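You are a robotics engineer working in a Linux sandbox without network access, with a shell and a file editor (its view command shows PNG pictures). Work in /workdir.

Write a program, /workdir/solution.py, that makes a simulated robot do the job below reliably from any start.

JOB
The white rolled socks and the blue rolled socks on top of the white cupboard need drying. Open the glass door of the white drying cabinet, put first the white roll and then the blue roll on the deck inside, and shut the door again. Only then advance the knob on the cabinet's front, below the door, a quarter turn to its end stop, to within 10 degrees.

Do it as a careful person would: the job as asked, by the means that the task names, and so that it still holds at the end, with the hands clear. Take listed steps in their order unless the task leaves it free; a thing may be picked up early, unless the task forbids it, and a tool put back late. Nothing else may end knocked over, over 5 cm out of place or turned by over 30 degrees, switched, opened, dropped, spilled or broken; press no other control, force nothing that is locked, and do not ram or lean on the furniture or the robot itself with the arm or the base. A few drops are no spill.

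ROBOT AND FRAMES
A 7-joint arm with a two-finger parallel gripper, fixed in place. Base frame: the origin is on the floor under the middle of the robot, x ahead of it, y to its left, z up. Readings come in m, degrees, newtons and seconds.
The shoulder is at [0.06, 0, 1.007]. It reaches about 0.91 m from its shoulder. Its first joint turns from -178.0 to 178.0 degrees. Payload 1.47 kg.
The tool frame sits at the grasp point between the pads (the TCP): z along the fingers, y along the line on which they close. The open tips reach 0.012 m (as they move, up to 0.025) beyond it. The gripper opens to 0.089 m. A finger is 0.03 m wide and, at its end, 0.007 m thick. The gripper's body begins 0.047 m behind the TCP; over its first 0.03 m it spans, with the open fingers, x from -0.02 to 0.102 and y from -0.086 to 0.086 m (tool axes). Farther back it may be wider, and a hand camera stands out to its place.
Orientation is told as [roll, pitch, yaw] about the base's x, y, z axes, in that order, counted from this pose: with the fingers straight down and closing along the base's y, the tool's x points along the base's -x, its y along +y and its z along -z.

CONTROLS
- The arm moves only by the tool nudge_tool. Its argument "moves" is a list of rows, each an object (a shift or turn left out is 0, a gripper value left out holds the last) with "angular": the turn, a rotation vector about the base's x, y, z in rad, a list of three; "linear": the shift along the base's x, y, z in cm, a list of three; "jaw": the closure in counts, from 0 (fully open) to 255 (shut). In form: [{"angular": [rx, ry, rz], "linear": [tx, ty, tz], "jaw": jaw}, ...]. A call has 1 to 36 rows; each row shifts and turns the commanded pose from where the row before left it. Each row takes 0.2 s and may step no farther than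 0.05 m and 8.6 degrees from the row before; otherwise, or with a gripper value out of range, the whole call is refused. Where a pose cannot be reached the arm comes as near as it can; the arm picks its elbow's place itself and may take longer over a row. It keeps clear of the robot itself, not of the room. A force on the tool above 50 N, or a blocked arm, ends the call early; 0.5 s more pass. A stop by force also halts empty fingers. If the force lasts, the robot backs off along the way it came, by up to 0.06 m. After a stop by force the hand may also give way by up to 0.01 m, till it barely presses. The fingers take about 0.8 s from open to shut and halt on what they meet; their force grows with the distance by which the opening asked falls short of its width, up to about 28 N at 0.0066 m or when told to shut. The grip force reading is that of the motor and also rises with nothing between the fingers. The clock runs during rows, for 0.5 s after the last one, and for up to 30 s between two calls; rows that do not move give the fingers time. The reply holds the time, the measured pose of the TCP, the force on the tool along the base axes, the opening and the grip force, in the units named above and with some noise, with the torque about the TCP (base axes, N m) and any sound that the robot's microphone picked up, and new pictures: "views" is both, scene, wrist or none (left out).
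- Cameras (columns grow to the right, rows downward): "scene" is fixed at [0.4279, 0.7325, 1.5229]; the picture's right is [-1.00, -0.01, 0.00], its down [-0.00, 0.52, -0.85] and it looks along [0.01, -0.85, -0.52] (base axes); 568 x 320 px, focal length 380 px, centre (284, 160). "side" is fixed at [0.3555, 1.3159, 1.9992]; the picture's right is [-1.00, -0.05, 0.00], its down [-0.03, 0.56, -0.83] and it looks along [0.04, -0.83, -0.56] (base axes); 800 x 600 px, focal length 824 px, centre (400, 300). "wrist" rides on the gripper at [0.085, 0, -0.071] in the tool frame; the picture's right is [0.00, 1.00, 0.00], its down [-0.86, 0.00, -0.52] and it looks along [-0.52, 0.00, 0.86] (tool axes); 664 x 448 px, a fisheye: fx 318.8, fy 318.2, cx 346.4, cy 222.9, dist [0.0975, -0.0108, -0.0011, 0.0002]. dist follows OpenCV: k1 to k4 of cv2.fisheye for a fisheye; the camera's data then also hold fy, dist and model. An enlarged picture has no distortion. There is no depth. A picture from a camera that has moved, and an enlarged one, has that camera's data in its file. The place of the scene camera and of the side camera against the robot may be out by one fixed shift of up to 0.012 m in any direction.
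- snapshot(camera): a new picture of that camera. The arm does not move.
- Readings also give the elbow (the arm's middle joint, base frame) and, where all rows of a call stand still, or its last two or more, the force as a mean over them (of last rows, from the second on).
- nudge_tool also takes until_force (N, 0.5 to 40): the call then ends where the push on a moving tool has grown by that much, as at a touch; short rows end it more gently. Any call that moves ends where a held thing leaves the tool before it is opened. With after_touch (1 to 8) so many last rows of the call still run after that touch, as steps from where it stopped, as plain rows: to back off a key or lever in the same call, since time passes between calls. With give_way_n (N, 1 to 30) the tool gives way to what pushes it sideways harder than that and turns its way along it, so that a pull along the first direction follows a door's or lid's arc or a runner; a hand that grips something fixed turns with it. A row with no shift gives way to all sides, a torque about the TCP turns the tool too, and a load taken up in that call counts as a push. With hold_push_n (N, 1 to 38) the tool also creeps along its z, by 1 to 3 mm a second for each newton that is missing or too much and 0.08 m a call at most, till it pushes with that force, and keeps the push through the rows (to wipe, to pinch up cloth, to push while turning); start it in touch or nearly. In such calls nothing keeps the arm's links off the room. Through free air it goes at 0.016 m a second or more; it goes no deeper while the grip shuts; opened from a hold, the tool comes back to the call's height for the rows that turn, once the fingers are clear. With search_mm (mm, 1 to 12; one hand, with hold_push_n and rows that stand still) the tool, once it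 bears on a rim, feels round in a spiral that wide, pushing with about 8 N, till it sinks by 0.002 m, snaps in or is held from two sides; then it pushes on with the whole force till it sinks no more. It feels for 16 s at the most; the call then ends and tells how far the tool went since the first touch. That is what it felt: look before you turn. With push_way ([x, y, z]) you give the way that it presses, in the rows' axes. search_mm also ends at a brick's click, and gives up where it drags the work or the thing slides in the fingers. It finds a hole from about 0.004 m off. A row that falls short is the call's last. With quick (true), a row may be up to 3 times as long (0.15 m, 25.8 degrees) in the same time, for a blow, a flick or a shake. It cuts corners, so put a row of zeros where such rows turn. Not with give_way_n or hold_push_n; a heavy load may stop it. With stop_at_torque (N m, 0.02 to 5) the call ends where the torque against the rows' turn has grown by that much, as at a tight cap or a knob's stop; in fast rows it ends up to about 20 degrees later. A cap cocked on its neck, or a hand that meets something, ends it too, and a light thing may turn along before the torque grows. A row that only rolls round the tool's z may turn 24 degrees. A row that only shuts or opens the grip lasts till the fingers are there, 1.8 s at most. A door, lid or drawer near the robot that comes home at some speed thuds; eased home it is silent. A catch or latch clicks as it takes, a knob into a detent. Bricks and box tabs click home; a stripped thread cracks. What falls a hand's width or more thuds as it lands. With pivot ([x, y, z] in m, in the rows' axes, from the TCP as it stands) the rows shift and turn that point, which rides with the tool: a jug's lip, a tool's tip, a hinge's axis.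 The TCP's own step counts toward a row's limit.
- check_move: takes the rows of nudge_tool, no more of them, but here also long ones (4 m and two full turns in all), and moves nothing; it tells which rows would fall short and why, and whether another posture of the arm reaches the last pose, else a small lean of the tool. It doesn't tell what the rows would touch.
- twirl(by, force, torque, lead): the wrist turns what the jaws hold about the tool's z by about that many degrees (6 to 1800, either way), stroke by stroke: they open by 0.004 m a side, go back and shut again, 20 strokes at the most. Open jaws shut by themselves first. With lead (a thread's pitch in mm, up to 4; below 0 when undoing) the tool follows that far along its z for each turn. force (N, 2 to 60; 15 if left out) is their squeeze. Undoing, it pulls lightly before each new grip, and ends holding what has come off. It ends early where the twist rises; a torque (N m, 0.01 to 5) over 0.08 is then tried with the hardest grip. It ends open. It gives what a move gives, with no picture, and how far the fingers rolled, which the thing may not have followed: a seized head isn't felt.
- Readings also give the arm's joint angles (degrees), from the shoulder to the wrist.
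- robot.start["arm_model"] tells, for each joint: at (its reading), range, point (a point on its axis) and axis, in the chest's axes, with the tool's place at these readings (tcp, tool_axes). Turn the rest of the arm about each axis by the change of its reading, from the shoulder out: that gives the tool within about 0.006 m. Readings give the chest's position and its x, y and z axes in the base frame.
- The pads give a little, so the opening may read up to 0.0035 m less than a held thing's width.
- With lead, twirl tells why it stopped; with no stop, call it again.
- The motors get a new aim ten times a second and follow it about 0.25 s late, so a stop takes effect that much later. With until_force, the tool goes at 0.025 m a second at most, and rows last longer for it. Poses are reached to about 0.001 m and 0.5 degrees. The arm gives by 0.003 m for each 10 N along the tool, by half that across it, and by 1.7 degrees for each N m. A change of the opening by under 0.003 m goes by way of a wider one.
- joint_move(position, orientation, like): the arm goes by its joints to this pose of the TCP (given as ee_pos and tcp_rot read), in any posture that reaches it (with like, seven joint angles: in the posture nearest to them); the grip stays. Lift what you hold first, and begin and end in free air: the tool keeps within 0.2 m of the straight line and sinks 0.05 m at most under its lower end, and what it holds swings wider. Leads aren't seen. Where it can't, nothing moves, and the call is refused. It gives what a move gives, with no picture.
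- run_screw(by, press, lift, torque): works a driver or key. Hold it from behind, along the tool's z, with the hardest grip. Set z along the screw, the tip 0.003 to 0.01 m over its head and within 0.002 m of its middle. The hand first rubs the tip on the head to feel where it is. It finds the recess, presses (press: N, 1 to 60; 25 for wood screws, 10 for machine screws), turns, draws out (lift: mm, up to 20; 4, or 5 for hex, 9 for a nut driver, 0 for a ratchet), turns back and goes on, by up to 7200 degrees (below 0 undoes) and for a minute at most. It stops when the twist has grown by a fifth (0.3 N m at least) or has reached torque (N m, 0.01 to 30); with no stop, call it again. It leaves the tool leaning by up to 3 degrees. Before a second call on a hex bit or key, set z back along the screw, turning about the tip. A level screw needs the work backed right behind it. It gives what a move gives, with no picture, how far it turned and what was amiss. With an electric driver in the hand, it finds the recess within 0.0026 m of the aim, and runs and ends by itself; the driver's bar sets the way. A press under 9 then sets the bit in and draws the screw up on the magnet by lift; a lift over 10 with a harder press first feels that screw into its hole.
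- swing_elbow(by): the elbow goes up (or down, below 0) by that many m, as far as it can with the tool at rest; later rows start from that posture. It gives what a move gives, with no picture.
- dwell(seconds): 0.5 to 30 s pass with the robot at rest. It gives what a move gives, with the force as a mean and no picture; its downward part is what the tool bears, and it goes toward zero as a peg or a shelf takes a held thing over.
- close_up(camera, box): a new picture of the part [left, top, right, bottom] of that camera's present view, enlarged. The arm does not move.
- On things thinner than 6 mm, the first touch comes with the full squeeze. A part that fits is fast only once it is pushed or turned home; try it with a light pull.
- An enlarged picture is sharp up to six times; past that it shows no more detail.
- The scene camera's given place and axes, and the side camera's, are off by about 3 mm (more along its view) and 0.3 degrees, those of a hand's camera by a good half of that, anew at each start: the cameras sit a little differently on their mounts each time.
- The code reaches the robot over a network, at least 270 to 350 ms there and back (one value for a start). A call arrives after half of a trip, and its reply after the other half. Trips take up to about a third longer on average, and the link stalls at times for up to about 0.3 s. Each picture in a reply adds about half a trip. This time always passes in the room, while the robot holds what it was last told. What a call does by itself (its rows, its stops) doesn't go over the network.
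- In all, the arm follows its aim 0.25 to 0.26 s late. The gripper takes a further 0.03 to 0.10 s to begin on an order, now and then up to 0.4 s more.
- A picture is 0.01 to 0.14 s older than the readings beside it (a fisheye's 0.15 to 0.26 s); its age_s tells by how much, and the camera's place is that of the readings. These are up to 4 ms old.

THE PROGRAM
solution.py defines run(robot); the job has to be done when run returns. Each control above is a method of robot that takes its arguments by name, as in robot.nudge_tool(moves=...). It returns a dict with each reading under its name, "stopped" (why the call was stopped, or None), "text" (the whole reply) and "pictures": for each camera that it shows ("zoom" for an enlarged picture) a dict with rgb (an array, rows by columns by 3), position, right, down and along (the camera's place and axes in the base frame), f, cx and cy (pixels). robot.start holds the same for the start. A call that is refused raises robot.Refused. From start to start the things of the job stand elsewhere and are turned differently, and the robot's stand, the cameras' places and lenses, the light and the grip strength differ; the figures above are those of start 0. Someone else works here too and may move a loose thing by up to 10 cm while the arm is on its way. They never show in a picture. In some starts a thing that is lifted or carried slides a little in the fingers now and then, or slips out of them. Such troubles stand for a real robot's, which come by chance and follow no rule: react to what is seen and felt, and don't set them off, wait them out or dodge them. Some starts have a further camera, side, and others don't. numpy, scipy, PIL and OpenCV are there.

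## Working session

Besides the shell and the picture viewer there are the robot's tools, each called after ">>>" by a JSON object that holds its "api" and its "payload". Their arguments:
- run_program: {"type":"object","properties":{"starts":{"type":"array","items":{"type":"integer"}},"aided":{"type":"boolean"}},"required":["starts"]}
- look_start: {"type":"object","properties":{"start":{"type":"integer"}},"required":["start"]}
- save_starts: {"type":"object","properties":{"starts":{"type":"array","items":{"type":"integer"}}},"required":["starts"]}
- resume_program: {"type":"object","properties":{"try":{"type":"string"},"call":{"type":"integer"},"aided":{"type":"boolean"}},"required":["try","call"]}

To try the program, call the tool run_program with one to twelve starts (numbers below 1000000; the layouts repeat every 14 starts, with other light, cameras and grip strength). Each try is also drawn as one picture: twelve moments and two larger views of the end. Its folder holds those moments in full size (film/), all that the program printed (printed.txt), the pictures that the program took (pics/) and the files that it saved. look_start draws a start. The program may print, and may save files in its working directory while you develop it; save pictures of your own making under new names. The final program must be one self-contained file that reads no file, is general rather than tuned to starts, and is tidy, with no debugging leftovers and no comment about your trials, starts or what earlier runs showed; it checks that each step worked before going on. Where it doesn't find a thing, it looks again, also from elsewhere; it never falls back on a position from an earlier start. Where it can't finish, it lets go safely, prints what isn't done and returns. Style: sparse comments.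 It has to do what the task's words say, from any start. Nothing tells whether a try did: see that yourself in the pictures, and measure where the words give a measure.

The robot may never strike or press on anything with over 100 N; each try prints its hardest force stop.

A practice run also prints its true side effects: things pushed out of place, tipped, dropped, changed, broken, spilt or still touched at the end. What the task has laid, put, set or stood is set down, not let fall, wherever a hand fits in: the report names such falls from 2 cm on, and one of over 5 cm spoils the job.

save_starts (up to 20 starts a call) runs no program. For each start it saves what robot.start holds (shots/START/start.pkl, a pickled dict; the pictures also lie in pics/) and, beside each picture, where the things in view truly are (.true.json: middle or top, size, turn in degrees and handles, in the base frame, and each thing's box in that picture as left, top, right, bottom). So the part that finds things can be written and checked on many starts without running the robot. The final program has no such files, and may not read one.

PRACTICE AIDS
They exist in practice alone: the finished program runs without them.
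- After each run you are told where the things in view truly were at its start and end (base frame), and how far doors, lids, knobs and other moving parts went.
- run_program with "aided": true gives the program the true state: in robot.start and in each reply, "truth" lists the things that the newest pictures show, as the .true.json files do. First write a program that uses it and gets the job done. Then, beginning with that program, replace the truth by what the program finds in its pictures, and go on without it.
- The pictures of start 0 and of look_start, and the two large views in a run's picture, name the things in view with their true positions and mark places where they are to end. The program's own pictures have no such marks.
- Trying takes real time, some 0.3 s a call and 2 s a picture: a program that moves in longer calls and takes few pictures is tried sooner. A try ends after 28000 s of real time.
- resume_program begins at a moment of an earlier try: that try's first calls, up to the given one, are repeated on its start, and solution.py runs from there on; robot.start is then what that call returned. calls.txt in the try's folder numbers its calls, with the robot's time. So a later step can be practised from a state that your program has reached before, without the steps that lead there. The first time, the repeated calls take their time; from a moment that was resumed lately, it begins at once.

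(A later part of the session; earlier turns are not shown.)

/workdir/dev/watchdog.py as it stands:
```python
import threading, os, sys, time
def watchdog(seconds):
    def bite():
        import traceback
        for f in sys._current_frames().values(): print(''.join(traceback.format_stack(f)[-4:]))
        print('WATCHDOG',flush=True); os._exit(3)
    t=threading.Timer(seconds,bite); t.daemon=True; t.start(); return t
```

```bash
cd /workdir; ls; ls src dev runs | head -120; wc -l src/*.py; cat build.sh
```

```text
build.sh
dev
m_scene0.png
m_scene1.png
m_side0.png
m_side1.png
m_wrist0.png
m_wrist1.png
pics
runs
shots
solution.py
src
src_013
src_018
start0
t.png
tab.py
truth.py
dev:
avg1.py
cam0.py
carry.py
carve.py
carve2.py
coarse1.py
data.py
door1.py
door2.py
fake.py
fine1.py
heard.py
heard2.py
kin0.py
lay.py
lib.py
log.py
mc.py
mc2.py
mont.py
ov1.py
ov2.py
overlay.py
rake0.py
roll1.py
roll2.py
route1.py
seq1.py
shape1.py
slides.py
static1.py
sum.py
sw0.py
t_data1.py
t_peek.py
t_peek2.py
t_phys1.py
t_rake.py
t_sweep.py
tail.py
tex1.py
watchdog.py
why.py
why11.py
why12.py

runs:
003_start0
004_start0
005_start0
006_start8
007_start0
007_start1
007_start10
007_start11
007_start12
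007_start2
007_start3
007_start4
007_start5
007_start6
007_start7
007_start9
008_start0
008_start10
008_start11
008_start12
008_start13
008_start2
008_start3
008_start4
008_start5
008_start7
008_start8
008_start9
009_start11
010_start11
011_start11
012_start0
013_start11
013_start14
013_start16
013_start17
013_start18
013_start19
013_start21
013_start22
013_start25
013_start26
013_start27
013_start8
014_start15
015_start20
015_start34
015_start48
015_start6
015_start62
015_start76
016_start16
016_start2
016_start30
016_start44
016_start58
016_start72
017_start13
017_start27
017_start41
017_start55
017_start69
017_start83

src:
p0_head.py
p1_arm.py
p2_plan.py
p3_steps.py
p4_robot.py
p5_sight.py
p6_job.py
   67 src/p0_head.py
  220 src/p1_arm.py
  188 src/p2_plan.py
  211 src/p3_steps.py
  109 src/p4_robot.py
  228 src/p5_sight.py
  339 src/p6_job.py
 1362 total
#!/bin/bash
cd /workdir; cat src/p*.py > solution.py
if [ -n "$1" ]; then cat dev/watchdog.py >> solution.py; for f in "$@"; do cat dev/$f >> solution.py; done; fi
python -m py_compile solution.py && rm -rf __pycache__
```

```bash
cd /workdir; cat src/p0_head.py src/p1_arm.py src/p2_plan.py; diff -r src src_018
```

```text
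"""Dry two sock rolls: open the cabinet, lay them on its deck, shut it, turn the knob to DRY.

All planning is done in the cabinet's frame, which is found in the pictures: the origin is on the
floor under the door's hinge, x points into the cabinet, y to its left, z up.
"""
import copy
import itertools
import warnings

import cv2
import numpy as np
from scipy import ndimage
from scipy.spatial.transform import Rotation

rad = np.radians
UP = np.array([0.0, 0.0, 1.0])

# The furniture's build, in the cabinet's frame.
TOP, DECK = 0.800, 0.864
SURFACES = {'cupboard': (TOP, (-.06, .41), (.01, .72)), 'deck': (DECK, (0, .34), (-.32, -.02)),
            'roof': (1.102, (0, .376), (-.34, 0))}
HANDLE = np.array([-0.036, -0.315, 0.985])
KNOB = np.array([0.0, -0.243, 0.829])
KNOB_DEPTH, KNOB_WIDTH = 0.017, 0.030
ROLL_HALF, ROLL_RADIUS = 0.0425, 0.0295
DOOR_OPEN, DOOR_HALF_OPEN = rad(106), rad(60)
EASY_PLACE = np.array([0.05, 0.23])
OPEN, REACH = 0.0886, 0.904


class Stuck(Exception):
    """A step cannot be done."""


class Slipped(Exception):
    """The roll has left the fingers."""


def unit(v):
    v = np.asarray(v, float)
    return v / (np.linalg.norm(v, axis=-1, keepdims=True) + 1e-12)


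def turn(axis, angle):
    """Rotation matrices about an axis; both may be arrays."""
    vector = np.asarray(axis, float) * np.asarray(angle, float)[..., None]
    return Rotation.from_rotvec(vector.reshape(-1, 3)).as_matrix().reshape(vector.shape + (3,))


def apply(R, v):
    return (R @ np.asarray(v, float)[..., None])[..., 0]


def heading(angle):
    angle = np.asarray(angle, float)
    return np.stack([np.cos(angle), np.sin(angle), np.zeros_like(angle)], -1)


def aim(azimuth, down, roll=0.0):
    """Tool axes that point along an azimuth and down by an angle, with the camera on top."""
    level = np.array([[0.0, 0, 1], [0, -1, 0], [1, 0, 0]])
    return turn(UP, azimuth) @ turn([0, 1, 0], down) @ level @ turn(UP, roll)


def wrap(angle, period=2 * np.pi):
    return (angle + period / 2) % period - period / 2


# ---------------------------------------------------------------- the arm and the room

JOINT_OFFSETS = np.array([[0, 0, 0], [0, 0, 0], [0, 0, .293], [.0525, 0, 0], [-.0775, 0, .3425],
                          [0, 0, 0], [-.076, 0, .097]])
FLANGE_TO_TCP = 0.150
Q_LOW = rad([-165, -105, -165, 20, -165, -88, -165])
Q_HIGH = rad([165, 108, 165, 163, 165, 145, 165])
LINK_BALLS = np.array([  # link, centre in its frame, radius
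    (0, 0, 0, -.21, .055), (0, 0, 0, -.14, .052), (0, 0, 0, -.07, .052), (0, 0, 0, 0, .06),
    (1, 0, .085, 0, .052), (1, 0, .085, .058, .052), (1, 0, .082, .113, .052),
    (1, 0, .035, .113, .05), (1, 0, 0, .118, .05), (1, 0, 0, .173, .047),
    (2, 0, 0, -.07, .046), (2, .012, .02, -.025, .048), (2, .052, .035, 0, .047),
    (2, .052, -.01, 0, .045),
    (3, 0, -.05, 0, .045), (3, 0, -.09, 0, .043), (3, -.038, -.092, .04, .044),
    (3, -.077, -.085, .085, .047), (3, -.077, -.04, .085, .047), (3, -.077, 0, .085, .048),
    (3, -.077, 0, .13, .046), (3, -.077, 0, .175, .046),
    (4, 0, -.025, -.138, .042), (4, 0, -.06, -.098, .04), (4, 0, -.068, -.048, .04),
    (4, 0, -.06, 0, .043),
    (5, 0, -.02, 0, .043), (5, 0, .018, 0, .044), (5, -.035, 0, .007, .05),
    (5, -.076, 0, -.005, .048), (5, -.076, 0, .037, .044), (5, -.076, 0, .077, .042)])
BALL_LINK = LINK_BALLS[:, 0].astype(int)


def finger_swing(width):
    return np.arcsin((0.0355 - (OPEN - width) / 2) / 0.055)


def tip_reach(width):
    """How far the finger tips stand beyond the TCP at an opening."""
    return 0.055 * np.cos(finger_swing(width)) - 0.030


def hand_balls(width):
    """Rows of centre (tool frame), radius and the gap that the ball has to keep."""
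    tip, pad, knuckle = tip_reach(width), width / 2, finger_swing(width) + rad(24)
    balls = [(.092, 0, -.082, .022, .008), (.062, 0, -.108, .012, .008),
             (0, -.042, -.162, .014, .006)]
    for s in (-1, 1):
        balls += [(0, s * .018, -.13, .036, .006), (0, s * .018, -.105, .036, .006),
                  (0, s * .022, -.076, .03, .005), (-.041, s * .008, -.078, .016, .004),
                  (-.041, s * .008, -.112, .016, .004),
                  (0, s * (pad + .018), tip - .058, .011, .003),
                  (0, s * (.035 + .048 * np.sin(knuckle)), .048 * np.cos(knuckle) - .091, .009, .003)]
        for t in (-1, 1):
            balls += [(t * .0115, s * (pad + .0035), tip - .0035, .004, .002),
                      (t * .009, s * (pad + .006), tip - .022, .007, .002),
                      (t * .008, s * (pad + .007), tip - .04, .008, .002),
                      (t * .011, s * .034, -.058, .012, .004)]
    return np.array(balls)


def block(x, y, z):
    """An obstacle: centre, half sizes, turn and rounding."""
    spans = np.array([x, y, z], float)
    return [*spans.mean(1), *(np.ptp(spans, axis=1) / 2), 0.0, 0.0]


def post(x, y, radius, z):
    return [x, y, np.mean(z), 0, 0, np.ptp(z) / 2, 0.0, radius]


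CLUTTER = [block((-.015, .2), (.425, .73), (TOP, .84)), post(.29, .385, .115, (TOP, .91)),
           block((.22, .42), (.5, .73), (TOP, .97))]
CABINET = [block((0, .376), (-.34, 0), (TOP, DECK)), block((.018, .376), (-.34, 0), (1.08, 1.103)),
           block((.018, .376), (-.021, 0), (TOP, 1.1)), block((.018, .376), (-.34, -.319), (TOP, 1.1)),
           block((.34, .376), (-.34, 0), (TOP, 1.1))]
CUPBOARD = block((-.046, .42), (-.372, .732), (0, TOP))
BELOW_THE_ARM = block((-2, 2), (-2, 2), (0, .735))
WALLS = [block((-2, 2), (-1, -.396), (0, 3)), block((.425, 1), (-2, 2), (0, 3))]
FURNITURE = [*CLUTTER, *CABINET, CUPBOARD, BELOW_THE_ARM, *WALLS]
KNOB_BLOCK = block((-KNOB_DEPTH, 0), (-.258, -.228), (.814, .844))
DOOR_BLOCKS = np.array([
    block((0, .02), (-.338, 0), (.865, 1.105)), block((-.041, -.031), (-.32, -.31), (.92, 1.05)),
    block((-.041, 0), (-.32, -.31), (.92, .93)), block((-.041, 0), (-.32, -.31), (1.04, 1.05))],
    np.float32)


def roll_block(centre, yaw):
    return [*centre, ROLL_HALF, .032, ROLL_RADIUS, yaw, 0.0]


def gap_to(points, blocks):
    """Distance from each point to the nearest of the blocks."""
    x, y, z = np.ascontiguousarray(np.moveaxis(points, -1, 0))
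    nearest = np.full(x.shape, 9, np.float32)
    for cx, cy, cz, hx, hy, hz, yaw, rounding in np.asarray(blocks, np.float32):
        dx, dy = x - cx, y - cy
        if yaw:
            dx, dy = np.cos(yaw) * dx + np.sin(yaw) * dy, np.cos(yaw) * dy - np.sin(yaw) * dx
        flat = np.maximum(abs(dx) - hx, 0) ** 2 + np.maximum(abs(dy) - hy, 0) ** 2
        if rounding:
            flat = np.maximum(np.sqrt(flat) - rounding, 0) ** 2
        np.minimum(nearest, flat + np.maximum(abs(z - cz) - hz, 0) ** 2, out=nearest)
    return np.sqrt(nearest)


class Model:
    """The arm in the room. Its methods take whole batches of postures."""

    def __init__(self, shoulder_in_base):
        self.shoulder_in_base = np.asarray(shoulder_in_base, float)
        self.door = 0.0
        self.width = OPEN
        self.rolls = {}
        self.load = None
        self.knob_in_the_way = True
        self.handy = []  # sets of postures that a step should lie near to
        self.place(np.zeros(3), 0.0)

    def but(self, **changes):
        other = copy.copy(self)
        vars(other).update(changes)
        return other

    def without(self, name):
        return self.but(rolls={k: v for k, v in self.rolls.items() if k != name})

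    def place(self, origin, yaw):
        """Set where the cabinet's frame lies in the base frame."""
        self.origin, self.yaw, self.axes = np.array(origin, float), float(yaw), turn(UP, yaw)
        self.shoulder = self.from_base(self.shoulder_in_base)
        mast, head = self.from_base([[-.105, .165, 0], [-.055, .15, 0]])
        self.mast = [post(*mast[:2], .035, (0, 1.6)), post(*head[:2], .08, (1.43, 1.63))]

    def from_base(self, p):
        return (np.asarray(p, float) - self.origin) @ self.axes

    def to_base(self, p):
        return np.asarray(p, float) @ self.axes.T + self.origin

    def links(self, Q):
        """Axes and origins of the seven links."""
        n = len(Q)
        cos, sin = np.cos(Q)[..., None], np.sin(Q)[..., None]
        R, P = np.empty((n, 7, 3, 3)), np.empty((n, 7, 3))
        x, y, z = (np.broadcast_to(a, (n, 3)) for a in self.axes)
        p = self.shoulder
        for j, (ox, _, oz) in enumerate(JOINT_OFFSETS):
            p = p + ox * x + oz * z
            c, s = cos[:, j], sin[:, j]
            if j % 2:
                x, z = c * x - s * z, s * x + c * z
            else:
                x, y = c * x + s * y, c * y - s * x
            R[:, j, :, 0], R[:, j, :, 1], R[:, j, :, 2], P[:, j] = x, y, z, p
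        return R, P

    @staticmethod
    def tool_of(R, P):
        return P[:, 6] + FLANGE_TO_TCP * R[:, 6, :, 2], R[:, 6] * [-1, -1, 1]

    def tool(self, Q):
        Q = np.asarray(Q, float)
        p, R = self.tool_of(*self.links(Q.reshape(-1, 7)))
        return p.reshape(Q.shape[:-1] + (3,)), R.reshape(Q.shape[:-1] + (3, 3))

    def solve(self, Q, p, R, rounds):
        """Least joint motion to the poses, as the arm itself makes it; also what is left over."""
        for k in range(rounds + 1):
            axes, origins = self.links(Q)
            now_p, now_R = self.tool_of(axes, origins)
            error = np.concatenate([p - now_p, 0.15 * np.cross(now_R, R, axis=-2).sum(-1)], -1)
            if k == rounds:
                flipped = (now_R * R).sum((-1, -2)) < 1
                return Q, np.linalg.norm(error, axis=-1) + flipped
            spin = axes[:, range(7), :, [2, 1, 2, 1, 2, 1, 2]].swapaxes(0, 1)
            J = np.concatenate([np.cross(spin, now_p[:, None] - origins), 0.3 * spin], -1)
            JJ = J.swapaxes(1, 2) @ J + 5e-5 * np.eye(6)
            step = apply(J, np.linalg.solve(JJ, error[..., None])[..., 0])
            step *= np.minimum(1, 0.3 / (abs(step).max(-1, keepdims=True) + 1e-9))
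            Q = np.clip(Q + step, Q_LOW, Q_HIGH)

    def track(self, Q, P, R):
        """Postures along paths of poses, and by how much each path is not followed smoothly."""
        out, fault = [], np.zeros(len(Q))
        for t in range(P.shape[1]):
            before = Q
            Q, miss = self.solve(Q, P[:, t], R[:, t], 3)
            fault = np.maximum.reduce([fault, miss - 0.001, 0.05 * (abs(Q - before).max(-1) - rad(20))])
            out.append(Q)
        out = np.stack(out, 1)
        return out, fault + 0.002 * ((out <= Q_LOW) | (out >= Q_HIGH)).any(2).sum(1)

    def clearance(self, Q, door=None):
        """The least room to spare of each posture, below zero where something is too near."""
        return self.gaps(Q, door).min(-1)

    def gaps(self, Q, door=None):
        """The room to spare of each ball of the arm and the hand, in each posture."""
        shape = Q.shape[:-1]
        Q = Q.reshape(-1, 7)
        door = np.broadcast_to(self.door if door is None else door, shape).reshape(-1)
        gaps = np.concatenate([self._gaps(Q[i:i + 400], door[i:i + 400]) for i in range(0, len(Q) or 1, 400)])
        return gaps.reshape(shape + gaps.shape[1:])

    def _gaps(self, Q, door):
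        hand = hand_balls(self.width)
        if self.load is not None:
            centre, axis = self.load
            hand = np.r_[hand, [(*(centre + s * axis), ROLL_RADIUS, .002)
                                for s in (-.027, -.009, .009, .027)]]
        R, P = self.links(Q)
        tcp, tool = self.tool_of(R, P)
        arm = P[:, BALL_LINK] + np.einsum('nbij,bj->nbi', R[:, BALL_LINK], LINK_BALLS[:, 1:4])
        balls = np.concatenate([arm, tcp[:, None] + hand[:, :3] @ tool.swapaxes(1, 2)], 1)
        balls = balls.astype(np.float32)
        radius = np.r_[LINK_BALLS[:, 4] + 0.012, hand[:, 3] + hand[:, 4]]
        link = np.r_[BALL_LINK, np.full(len(hand), 6)]

        blocks = FURNITURE + self.mast + [roll_block(*r) for r in self.rolls.values()]
        blocks += [KNOB_BLOCK] * self.knob_in_the_way
        on_door = balls @ turn(UP, -door).astype(np.float32)
        gaps = np.minimum(gap_to(balls, blocks), gap_to(on_door, DOOR_BLOCKS)) - radius
        for far, near in ((link == 6, link <= 3), ((link == 4) | (link == 5), link <= 1)):
            a, b = balls[:, far], balls[:, near]
            squared = (a * a).sum(-1)[..., None] + (b * b).sum(-1)[:, None] - 2 * a @ b.swapaxes(1, 2)
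            apart = (np.sqrt(np.maximum(squared, 0)) - radius[near]).min(2) - radius[far] - 0.005
            gaps[:, far] = np.minimum(gaps[:, far], apart)
        return gaps[:, link > 0]

# ---------------------------------------------------------------- planning

RNG = np.random.default_rng(7)
CHOICES = 10


class Dice:
    """Hands out the free choices of a step, one for each row of a table of numbers from 0 to 1."""

    def __init__(self, table):
        self.n, self.columns = len(table), iter(table.T)

    def __call__(self, low=0.0, high=1.0):
        return low + (high - low) * next(self.columns)

    def degrees(self, low, high):
        return rad(self(low, high))


class Ways:
    """Ways to do one step: each a path of tool poses, with a cost and the door's angle on the way."""

    def __init__(self, P, R, cost, door=None, **facts):
        self.P = P
        self.R = np.broadcast_to(R if R.ndim == 4 else R[:, None], P.shape + (3,))
        self.cost, self.door, self.facts = cost, door, facts

    def __getitem__(self, which):
        return Ways(self.P[which], self.R[which], self.cost[which], self.door,
                    **{k: v[which] for k, v in self.facts.items()})


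def line(a, b, n):
    """n points from just after a to b, for batches of points."""
    return a[:, None] + (b - a)[:, None] * (np.arange(1, n + 1) / n)[:, None]


def strain(Q):
    """A small cost for postures that are twisted or near a joint's limit."""
    near_limit = np.maximum(0, rad(25) - np.minimum(Q - Q_LOW, Q_HIGH - Q))
    near_limit[..., 3] *= Q[..., 3] > rad(90)
    twist = Q[..., 2] ** 2 + 0.3 * Q[..., 4] ** 2 + 0.3 * Q[..., 6] ** 2
    return (0.001 * twist + 0.01 * near_limit.sum(-1)).max(-1)


def rate(model, ways, Q):
    """Score of each way when begun in its posture, and by how much it fails."""
    path, fault = model.track(Q, ways.P, ways.R)
    room = np.full(path.shape[:2], -0.05)
    room[fault < 0.02] = model.clearance(path[fault < 0.02], ways.door)
    jerk = abs(np.diff(path, axis=1, prepend=Q[:, None])).max((1, 2), initial=0)
    least = room.min(1, initial=9)
    score = (np.minimum(least, 0.012) + 0.4 * np.minimum(room, 0.04).mean(1)
             - strain(path) - 0.02 * jerk - ways.cost)
    for postures in model.handy:
        score -= 0.003 * np.linalg.norm(Q[:, None] - postures, axis=-1).min(1)
    return score, fault + np.maximum(-least, 0)


def merit(score, fault):
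    return score - 3 * fault - 0.02 * (fault > 0)


def shake(table, by):
    return np.clip(table + RNG.normal(0, by, table.shape) * (RNG.random(table.shape) < 0.6), 0, 1)


def first_postures(model, p, R):
    way = model.to_base(p - 0.2 * R[..., 2]) - model.shoulder_in_base
    Q = RNG.normal(rad([0, 10, 0, 95, 0, 45, 0]), rad([20, 25, 35, 25, 60, 45, 0]), (len(p), 7))
    Q[:, 0] += np.arctan2(way[:, 1], way[:, 0])
    rest = model.tool(Q)[1].swapaxes(1, 2) @ R
    Q[:, 6] = np.arctan2(rest[:, 1, 0] - rest[:, 0, 1], rest[:, 0, 0] + rest[:, 1, 1])
    return model.solve(np.clip(Q, Q_LOW, Q_HIGH), p, R, 16)[0]


def search(model, step, before, n=700, rounds=4):
    """Breed good choices for a step, each with a posture to begin it in; the best come first."""
    table = RNG.random((8 * n, CHOICES))
    table = table[np.isfinite(step(Dice(table)).cost)]
    if not len(table):
        return table, np.zeros((0, 7)), np.zeros(0)
    table = np.resize(table, (n, CHOICES))
    ways = step(Dice(table))
    Q = first_postures(model, ways.P[:, 0], ways.R[:, 0])
    for k in range(rounds):
        Q, _ = model.solve(Q, ways.P[:, 0], ways.R[:, 0], 6)
        score, fault = rate(model, ways, Q)
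        fault += np.maximum(0.006 - before.clearance(Q), 0)
        best = np.argsort(-merit(score, fault))[:50]
        if k == rounds - 1:
            best = best[(fault[best] == 0) & np.isfinite(score[best])]
            return table[best], Q[best], score[best]
        parents = np.resize(best, n // 2)
        table = np.r_[table[best], shake(table[parents], 0.2 / (1 + k))]
        Q = np.r_[Q[best], Q[parents] + RNG.normal(0, rad(16) / (1 + k), (len(parents), 7))]
        ways = step(Dice(table))


def possible(model, step, before):
    return any(len(search(model, step, before)[0]) for _ in range(2))


def free_moves(model, A, B, least, n):
    """Whether straight joint moves keep this much room."""
    return model.clearance(line(*np.broadcast_arrays(A, B), n)).min(1, initial=9) > least


def stopovers(model, q, n, least):
    """This posture, and others that it leads to with the hand raised or drawn back."""
    p, R = model.tool(q)
    far = RNG.uniform(0.2, 1, (n, 1))
    shift = (RNG.uniform(0, .42, (n, 1)) * UP - RNG.uniform(0, .12, (n, 1)) * R[:, 2]
             + RNG.uniform(0, .15, (n, 1)) * unit(model.shoulder - p) + RNG.normal(0, .05, (n, 3)))
    tilt = turn(RNG.normal(0, .25, (n, 3)), far[:, 0])
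    Q, _ = model.solve(np.tile(q, (n, 1)), p + far * shift, tilt @ R, 6)
    Q = Q[model.clearance(Q) > least]
    return np.r_[q[None], Q[free_moves(model, q[None], Q, least, 8)]]


def routes(model, q, goals, least):
    """Short routes to each goal, as four corners with straight joint moves between them."""
    early, found = stopovers(model, q, 120, least), []
    for goal in goals:
        late = stopovers(model, goal, 40, least)
        corners = np.array([(q, a, b, goal) for a in early for b in late])
        length = np.linalg.norm(np.diff(corners, axis=1), axis=-1).sum(1)
        corners = corners[np.argsort(length * RNG.uniform(1, 1.6, len(length)))[:70]]
        room = model.clearance(line(corners[:, 1], corners[:, 2], 14)).min(1)
        found.append(np.resize(corners[np.argsort(-np.minimum(room, least), kind='stable')], (6, 4, 7)))
    return np.concatenate(found)


def route_poses(model, corners):
    """Tool poses, evenly spaced, along routes."""
    legs = abs(np.diff(corners, axis=1)).max(-1) + 1e-6
    marks = np.c_[np.zeros(len(legs)), np.cumsum(legs, 1)]
    n = int(marks[:, -1].max() / rad(4)) + 3
    Q = np.array([[np.interp(np.linspace(0, m[-1], n + 1)[1:], m, c[:, j]) for j in range(7)]
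                  for m, c in zip(marks, corners)])
    return model.tool(Q.swapaxes(1, 2))


def rate_route(model, q, P, R):
    """Like rate, for routes from q; also the postures along them."""
    path, fault = model.track(np.tile(q, (len(P), 1)), P, R)
    gaps = model.gaps(path)
    room = gaps.min(2)
    # A part that is too near already has to work its way out.
    needed = np.minimum(0.005, model.gaps(q) - 0.002 + 0.001 * np.arange(P.shape[1])[:, None])
    steps = np.diff(path, axis=1, prepend=np.tile(q, (len(P), 1, 1)))
    score = (0.3 * np.minimum(room.min(1), 0.025) + 0.3 * np.minimum(room, 0.04).mean(1)
             - 0.5 * strain(path) - 0.001 * np.linalg.norm(steps, axis=-1).sum(1)
             - 0.02 * abs(steps).max((1, 2)))
    if model.load is not None:
        # Carry by a short, low way, and over the furniture where that can be.
        over_floor = gap_to(P * [1, 1, 0], [CUPBOARD]) > 0.005
        care = 0.012 + 0.012 * over_floor + 0.06 * np.maximum(P[..., 2] - 1.2, 0)
        score -= (care[:, 1:] * np.linalg.norm(np.diff(P, axis=1), axis=-1)).sum(1)
    return score, fault + np.maximum(needed - gaps, 0).max((1, 2)), path


def plan(model, q, step, during, choices):
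    """A route from q and the way to do the step at its end; None if none is found."""
    table, goals, hoped = choices
    nearby = 0.003 * np.linalg.norm(goals - q, axis=1) + RNG.uniform(0, 0.004, len(goals))
    pick = np.argsort(nearby - hoped)[:10]
    corners = routes(model, q, goals[pick], min(0.012, model.clearance(q[None])[0] - 0.002))
    table = np.repeat(table[pick], len(corners) // len(pick), 0)
    for k in range(14):
        ways = step(Dice(table))
        corners[:, 3], miss = model.solve(corners[:, 3], ways.P[:, 0], ways.R[:, 0], 6)
        P, R = route_poses(model, corners)
        on_route, route_fault, path = rate_route(model, q, P, R)
        score, fault = rate(during, ways, path[:, -1])
        fault += route_fault + np.maximum(miss - 0.001, 0)
        order = np.argsort(-merit(score + on_route, fault))[:8]
        i = order[0]
        done = fault[i] == 0 and np.isfinite(score[i])
        if done and k >= 2 and score[i] > hoped[0] - 0.002 * k:
            break
        parents = np.resize(order, 40)
        noise = RNG.normal(0, 1, (40, 4, 7)) * RNG.uniform(0, 1, (40, 1, 1)) * rad([0, 12, 12, 6])[:, None]
        table = np.r_[table[order], shake(table[parents], 0.05)]
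        corners = np.r_[corners[order], np.clip(corners[parents] + noise, Q_LOW, Q_HIGH)]
    return (P[i], R[i], ways[[i]]) if done else None

diff -r src/p1_arm.py src_018/p1_arm.py
108d107
<         self.handy = []  # sets of postures that a step should lie near to
diff -r src/p2_plan.py src_018/p2_plan.py
56,57d55
<     for postures in model.handy:
<         score -= 0.003 * np.linalg.norm(Q[:, None] - postures, axis=-1).min(1)
156,160d153
<     if model.load is not None:
<         # Carry by a short, low way, and over the furniture where that can be.
<         over_floor = gap_to(P * [1, 1, 0], [CUPBOARD]) > 0.005
<         care = 0.012 + 0.012 * over_floor + 0.06 * np.maximum(P[..., 2] - 1.2, 0)
<         score -= (care[:, 1:] * np.linalg.norm(np.diff(P, axis=1), axis=-1)).sum(1)
diff -r src/p4_robot.py src_018/p4_robot.py
95,96c95
<             goal = during.but(handy=[] if no_way or no_route else [*during.handy, self.q[None]])
<             choices = search(goal, step, self.model)
---
>             choices = search(during, step, self.model)
102c101
<             found = plan(self.model, self.q, step, goal, choices)
---
>             found = plan(self.model, self.q, step, during, choices)
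diff -r src/p6_job.py src_018/p6_job.py
11d10
< USUAL_LOAD = np.array([.003, 0, .02]), unit([.45, 0, .89])
139c138
<     def pick(self, colour, grip, handy=()):
---
>     def pick(self, colour, grip):
145c144
<             way = arm.travel(grasping(model, centre, yaw, *grip), model.without(colour).but(handy=handy))
---
>             way = arm.travel(grasping(model, centre, yaw, *grip), model.without(colour))
257,258d255
<             loaded = self.model.but(load=USUAL_LOAD, width=RELEASE_WIDTH)
<             doorway = search(loaded, stowing(USUAL_LOAD, colour == 'white'), loaded, rounds=2)[1]
260c257
<                 if self.pick(colour, LOW_GRIP, [doorway] if len(doorway) else []):
---
>                 if self.pick(colour, LOW_GRIP):
```

```bash
cd /workdir; cat src/p3_steps.py src/p4_robot.py
```

```text
# ---------------------------------------------------------------- the ways to do each step

def looking(target, distance, azimuth, down):
    """Poses from which the hand camera sees the target above the finger tips."""
    def step(dice):
        around, over, away = dice(-1, 1), dice(-1, 1), dice(*distance)
        sight_azimuth = rad(np.mean(azimuth) + around * np.ptp(azimuth) / 2)
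        sight_down = rad(np.mean(down) + over * np.ptp(down) / 2)
        R = aim(sight_azimuth, sight_down - rad(20))
        camera = target - away[:, None] * aim(sight_azimuth, sight_down)[..., 2]
        cost = 0.004 * (around ** 2 + over ** 2) + 0.03 * away
        return Ways((camera - apply(R, [.085, 0, -.071]))[:, None], R, cost)
    return step


def resting(model):
    """Poses high up and well inside the arm's reach."""
    def step(dice):
        around = dice.degrees(-60, 60)
        p = model.shoulder + dice(.3, .55)[:, None] * heading(around) + dice(.18, .4)[:, None] * UP
        return Ways(p[:, None], aim(around + dice.degrees(-30, 30), dice.degrees(20, 90)), dice(0, .005))
    return step


DOOR_WIDTH, DOOR_LEAD = 0.042, 4


def swinging(start, end):
    """Take the handle, swing it from one angle to the other and draw back.

    The hand rolls round the upright bar as it goes, so that the arm need not follow the door's turn.
    """
    swing = np.linspace(0, 1, int(abs(end - start) / rad(5)) + 2)
    swing = np.r_[[0] * DOOR_LEAD, swing, [1] * DOOR_LEAD]
    back = np.zeros(len(swing))
    back[:DOOR_LEAD] = back[:-DOOR_LEAD - 1:-1] = np.linspace(1, 0, DOOR_LEAD + 1)[:-1]
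    angles = start + (end - start) * swing

    def step(dice):
        inner = dice.degrees(-40, 15)
        outer = np.minimum(inner + dice(-.1, .7) * abs(end - start), rad(40))
        lean = inner[:, None] + (outer - inner)[:, None] * (swing if end > start else 1 - swing)
        camera_under = (dice() < 0.5) & (min(start, end) > rad(30))
        steep = dice()
        down = rad(np.where(camera_under, 35 + 37 * steep, 5 + 50 * steep))
        R = aim(lean - angles, down[:, None], np.pi * camera_under[:, None])
        high = np.interp(down, rad([30, 60, 80]), [0, .028, .036])
        P = (apply(turn(UP, -angles), HANDLE) + high[:, None, None] * UP
             - R[..., 2] * (0.007 + 0.06 * back)[:, None])
        return Ways(P, R, 0.003 * abs(outer - inner) + 0.002 * down, angles)
    return step


GRASP_LEAD = 5


def surface_gap(points, centre, axis):
    """Distance of points from a roll's surface."""
    offset = points - centre
    along = offset @ axis
    out = np.linalg.norm(offset - along[..., None] * axis, axis=-1)
    return np.hypot(np.maximum(abs(along) - ROLL_HALF, 0), np.maximum(out - ROLL_RADIUS, 0))


def grasping(model, centre, yaw, pitch, liked, least_hold):
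    """Grips across the roll, with the hand pitched along its axis: come in, grip, lift."""
    hand = hand_balls(model.width)
    stations = centre + np.linspace(-ROLL_HALF, ROLL_HALF, 35)[:, None] * heading(yaw)

    def step(dice):
        along = yaw + np.pi * (dice() > 0.5)
        skew, cant, down = dice.degrees(-25, 25), dice.degrees(-28, 28), dice.degrees(*pitch)
        short, high = dice(-.005, .056 - least_hold), dice(.002, .016)
        R = turn(heading(along), cant) @ aim(along + skew, down)
        p = centre - short[:, None] * heading(along) + high[:, None] * UP

        # The roll's axis has to run through the pads for a good stretch, and the open hand must miss it.
        in_tool = (stations - p[:, None]) @ R
        on_pad = (abs(in_tool[..., 0]) < .012) & (abs(in_tool[..., 2]) < tip_reach(2 * ROLL_RADIUS) - .003)
        hold = on_pad.mean(1) * 2 * ROLL_HALF
        p += R[..., 1] * ((in_tool[..., 1] * on_pad).sum(1) / np.maximum(on_pad.sum(1), 1))[:, None]
        way = unit(R[..., 2] - (dice() * (down < rad(60)))[:, None] * UP)
        inward = line(p - 0.11 * way, p, GRASP_LEAD + 1)
        balls = inward[:, -3:, None] + (hand[:, :3] @ R.swapaxes(1, 2))[:, None]
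        miss = (surface_gap(balls, centre, heading(yaw)) - hand[:, 3]).min((1, 2))
        palm = surface_gap(p - .047 * R[..., 2], centre, heading(yaw))
        reach = np.linalg.norm(p - model.shoulder, axis=1)
        slant = abs(R[..., 1] @ heading(yaw))
        good = (hold - 0.02 * slant > least_hold) & (slant < .45) & (miss > .004) & (palm > .005) & (reach < REACH)

        home = 0.4 * np.clip(reach - 0.8, 0, 0.1)[:, None] * unit((model.shoulder - p) * [1, 1, 0])
        P = np.concatenate([inward, line(p, p + 0.06 * UP + home, 4)], 1)
        cost = (0.05 * skew ** 2 + 0.08 * cant ** 2 + 0.5 * np.maximum(.03 - hold, 0)
                + 0.15 * abs(short - 0.012) + 0.8 * np.maximum(.009 - miss, 0)
                + 0.04 * abs(down - rad(liked)))
        return Ways(P, R, np.where(good, cost, np.inf), along=along)
    return step


def carried(p, R, centre, along):
    """A gripped roll's centre and axis in the tool frame; the pads square it up only a little."""
    centre, axis = (centre - p) @ R, heading(along) @ R
    return centre * [1, .7, 1] + 0.005 * axis, unit(axis * [1, .8, 1])


RAKE_LEAD = 4


def raking(model, centre, yaw):
    """Strokes of the shut finger tips on a roll that lies crosswise.

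    They hook behind it and draw it in, or else push one corner so that this end comes round to the arm.
    """
    outward = unit((centre - model.shoulder) * [1, 1, 0])
    across = heading(yaw + np.pi / 2) * np.copysign(1, heading(yaw + np.pi / 2) @ outward)
    crosswise = np.arcsin(min(across @ outward, 1))
    gone = np.linspace(0, 1, 5)

    def step(dice):
        axis = heading(yaw + np.pi * (dice() < 0.5))
        hook, depth, sideways = dice() < 0.5, dice(), dice(0, 1.2)
        along = np.where(hook, dice(-.035, .01), -.058)
        behind = np.where(hook, .026 + .016 * depth, -.012 + .007 * depth)
        R = aim(np.arctan2(outward[1], outward[0]) + dice.degrees(-35, 35), dice.degrees(15, 70))
        tips = centre + along[:, None] * axis + np.outer(behind, across) + np.outer(0.02 * hook, UP)
        p = tips - tip_reach(0) * R[..., 2]

        pull = -0.06 * unit(outward + np.outer(sideways, across))
        swing = min(crosswise - rad(12), rad(36))
        slant = (rad(42) - swing * (gone[:-1] + 0.125))[:, None]
        arc = np.cumsum(swing / 56 * (np.cos(slant) * axis[:, None] - np.sin(slant) * across), 1)
        push = 0.008 * axis[:, None] + np.concatenate([0 * arc[:, :1], arc], 1)
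        stroke = p[:, None] + np.where(hook[:, None, None], pull[:, None] * gone[:, None], push)
        P = np.concatenate([line(p + 0.11 * UP - 0.06 * outward, p + 0.04 * UP, RAKE_LEAD), p[:, None],
                            stroke, stroke[:, -1:] + 0.06 * UP], 1)

        end = centre + np.where(hook[:, None], pull, 0.02 * axis)
        good = ((crosswise > rad(24)) & (axis @ outward > -0.15) & (end[:, 0] > 0.02)
                & (np.linalg.norm(p - model.shoulder, axis=1) < REACH) & (gap_to(end, CLUTTER + CABINET) > 0.03))
        cost = (np.where(hook, 0.2 * abs(along + 0.015) + 0.004 * abs(sideways - 0.7), 0.03) - 0.016 * depth
                - 0.02 * axis @ outward + 0.1 * np.linalg.norm(end[:, :2] - EASY_PLACE, axis=1))
        return Ways(P, R, np.where(good, cost, np.inf))
    return step


def setting_poses(load, places, along, tilt, cant):
    """Tool poses that hold a roll just over places on a surface, with its far end tilted down."""
    centre, axis = load
    normal = unit(np.cross(axis, [0, -1, 0]))
    held = np.stack([axis, np.cross(normal, axis), normal], 1)
    R = turn(UP, along) @ turn([0, 1, 0], tilt) @ turn([1, 0, 0], cant) @ held.T
    rise = ROLL_RADIUS * np.cos(tilt) + 0.048 * abs(np.sin(tilt)) + 0.008
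    return places + rise[:, None] * UP - apply(R, centre), R


DECK_LEAD = 8


def stowing(load, first):
    """Carry a roll in through the doorway and lower it to just over the deck."""
    def step(dice):
        places = np.c_[dice(.085, .15), dice(-.26, -.185) if first else dice(-.27, -.08), np.full(dice.n, DECK)]
        along, tilt, cant = dice.degrees(-45, 20), dice.degrees(-15, 12), dice.degrees(-12, 12)
        p, R = setting_poses(load, places, along, tilt, cant)
        over = p + 0.012 * UP
        outside = over - heading(along * dice()) * (places[:, :1] + 0.03)
        P = np.concatenate([outside[:, None], line(outside, over, DECK_LEAD - 1), p[:, None]], 1)
        P[..., 2] += dice(0, .04)[:, None] * np.linspace(1, 0, DECK_LEAD + 1) ** 2
        cost = (0.15 * tilt ** 2 + 0.15 * cant ** 2 + 0.005 * along ** 2 + 0.1 * abs(places[:, 0] - 0.105)
                + 0.15 * abs(places[:, 1] + (0.24 if first else 0.14)))
        return Ways(P, R, cost, centre=places + ROLL_RADIUS * UP, along=along)
    return step


def parking(model, load):
    """Lower a roll to just over a free place on the cupboard, where it is easy to take again."""
    def step(dice):
        places = np.c_[dice(.025, .12), dice(.1, .36), np.full(dice.n, TOP)]
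        along, tilt, cant = dice.degrees(-25, 25), dice.degrees(-15, 15), dice.degrees(-12, 12)
        p, R = setting_poses(load, places, along, tilt, cant)
        away = 0.05 * UP - dice(.02, .08)[:, None] * R[..., 2]
        cost = (0.15 * tilt ** 2 + 0.15 * cant ** 2 + 0.05 * along ** 2
                + 0.1 * np.linalg.norm(places[:, :2] - EASY_PLACE, axis=1))
        for other, _ in model.rolls.values():
            cost += 0.3 * np.maximum(0.13 - abs(places[:, 1] - other[1]), 0) * (other[2] < DECK)
        return Ways(line(p + 1.2 * away, p, 6), R, cost, centre=places + ROLL_RADIUS * UP, along=along)
    return step


KNOB_LEAD, KNOB_OPENING = 4, 0.040


def turning(sweep):
    """Take the knob between the finger tips, a little over its middle, and turn about its axis."""
    rows = int(sweep / rad(7)) + 2
    turned = np.r_[np.zeros(KNOB_LEAD), np.linspace(0, sweep, rows), np.full(KNOB_LEAD, sweep)]
    back = np.zeros(len(turned))
    back[:KNOB_LEAD] = back[:-KNOB_LEAD - 1:-1] = np.linspace(1, 0, KNOB_LEAD + 1)[:-1]

    def step(dice):
        down, lean, offset = dice.degrees(4, 24), dice.degrees(-8, 2), dice(.003, .008)
        R = aim(lean, down)
        corner = tip_reach(KNOB_WIDTH) * R[:, 0, 2] + 0.015 * abs(R[:, 0, 0]) + 0.022 * abs(R[:, 0, 1])
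        p = np.c_[-0.0035 - corner, np.zeros(dice.n), offset]
        p[:, 1:] += R[:, 1:, 2] / R[:, :1, 2] * (p[:, :1] + 0.011)
        spin = turn([1, 0, 0], (dice.degrees(-10, 10) - sweep / 2)[:, None] + turned)
        P = KNOB + apply(spin, p[:, None]) + back[:, None] * [-0.06, 0, 0.006]
        return Ways(P, spin @ R[:, None], 0.012 * down + 0.03 * abs(lean) + 0.2 * offset)
    return step



# ---------------------------------------------------------------- moving the real arm

class Arm:
    """The real arm, moved by poses in the cabinet's frame."""

    def __init__(self, robot):
        self.robot = robot
        start = robot.start
        self.model = Model(np.add(start['chest position'], start['arm_model']['point'][0]))
        self.clicks = 0
        self.note(start)

    def note(self, reply):
        self.reply, self.q = reply, rad(reply['joint angles'])
        self.clicks += 'click' in (reply.get('heard') or '')
        self.model.width = min(reply['gripper_width'], OPEN)
        if self.model.load is not None and self.model.width < 0.02:
            self.model.load = None
            raise Slipped
        return reply

    def pose(self):
        R = Rotation.from_euler('xyz', self.reply['tcp_rot'], degrees=True).as_matrix() * [-1, 1, -1]
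        return self.model.from_base(self.reply['ee_pos']), self.model.axes.T @ R

    def force(self):
        return np.asarray(self.reply['force']) @ self.model.axes

    def rows(self, P, R, pace, start=None):
        """The rows through the poses, and for each the pose that it heads for."""
        rows, goals = [], []
        here, axes = start or self.pose()
        for k, (p, r, most) in enumerate(zip(P, R, np.broadcast_to(pace, len(P)))):
            shift = self.model.axes @ (p - here)
            spin = self.model.axes @ Rotation.from_matrix(r @ axes.T).as_rotvec()
            n = int(max(np.linalg.norm(shift), np.linalg.norm(spin) / 4) / most) + 1
            rows += [{'linear': (100 * shift / n).tolist(), 'angular': (spin / n).tolist()}] * n
            goals += [k] * n
            here, axes = p, r
        return rows, goals

    def move(self, P, R, pace=0.02, start=None, **how):
        """Go through the poses; False if the arm was stopped on the way."""
        P = np.reshape(P, (-1, 3))
        rows, _ = self.rows(P, np.broadcast_to(R, P.shape + (3,)), pace, start)
        for i in range(0, len(rows), 36):
            if self.note(self.robot.nudge_tool(moves=rows[i:i + 36], **how))['stopped']:
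                if self.model.load is not None:
                    self.note(self.robot.dwell(seconds=0.8))
                return False
        return True

    def shift(self, by, pace=0.02, **how):
        p, R = self.pose()
        return self.move(p + by, R, pace, **how)

    def guide(self, P, R, **how):
        """Lead a hinged thing along the poses, giving way to where it pushes the hand."""
        P = P.copy()
        for i in range(0, len(P) - 1, 3):
            push = np.linalg.norm(self.force())
            P[i + 1:] += 0.00015 * max(push - 4, 0) * unit(self.force())
            if push > 35 or not self.move(P[i + 1:i + 4], R[i + 1:i + 4], 0.012, (P[i], R[i]), **how):
                return False
        return True

    def jaws(self, width):
        """Ask for an opening, and tell the one that comes about."""
        jaw = int(round(np.interp(width, [0, .0189, .0539, .072, OPEN], [255, 200, 100, 50, 0])))
        return self.note(self.robot.nudge_tool(moves=[{'jaw': jaw}]))['gripper_width']

    def follow(self, P, R):
        """Go along a route piece by piece while the rest of it stays free, slowly where it is tight."""
        while len(P):
            _, fault, path = rate_route(self.model, self.q, P[None], R[None])
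            if fault[0] > 0.003:
                return False
            pace = np.clip(0.006 + 0.8 * ndimage.minimum_filter1d(self.model.clearance(path[0]), 3), 0.012, 0.03)
            _, goals = self.rows(P, R, pace)
            n = max(goals[20], 1) if len(goals) > 24 else len(P)
            if not self.move(P[:n], R[:n], pace[:n]):
                return False
            P, R = P[n:], R[n:]
        return True

    def can_do(self, way, during):
        return rate(during, way, self.q[None])[1][0] < 0.002

    def travel(self, step, during=None, tries=8):
        """Go to where the step can begin; the way to do it from there, or None."""
        during, no_way, no_route = during or self.model, 0, 0
        for _ in range(tries):
            goal = during.but(handy=[] if no_way or no_route else [*during.handy, self.q[None]])
            choices = search(goal, step, self.model)
            if not len(choices[0]):
                no_way += 1
                if no_way == 3:
                    break
                continue
            found = plan(self.model, self.q, step, goal, choices)
            if found is None:
                no_route += 1
                if no_route in (3, 6):
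                    self.travel(resting(self.model), tries=2)
            elif self.follow(*found[:2]) and self.can_do(found[2], during):
                return found[2]
        return None
```

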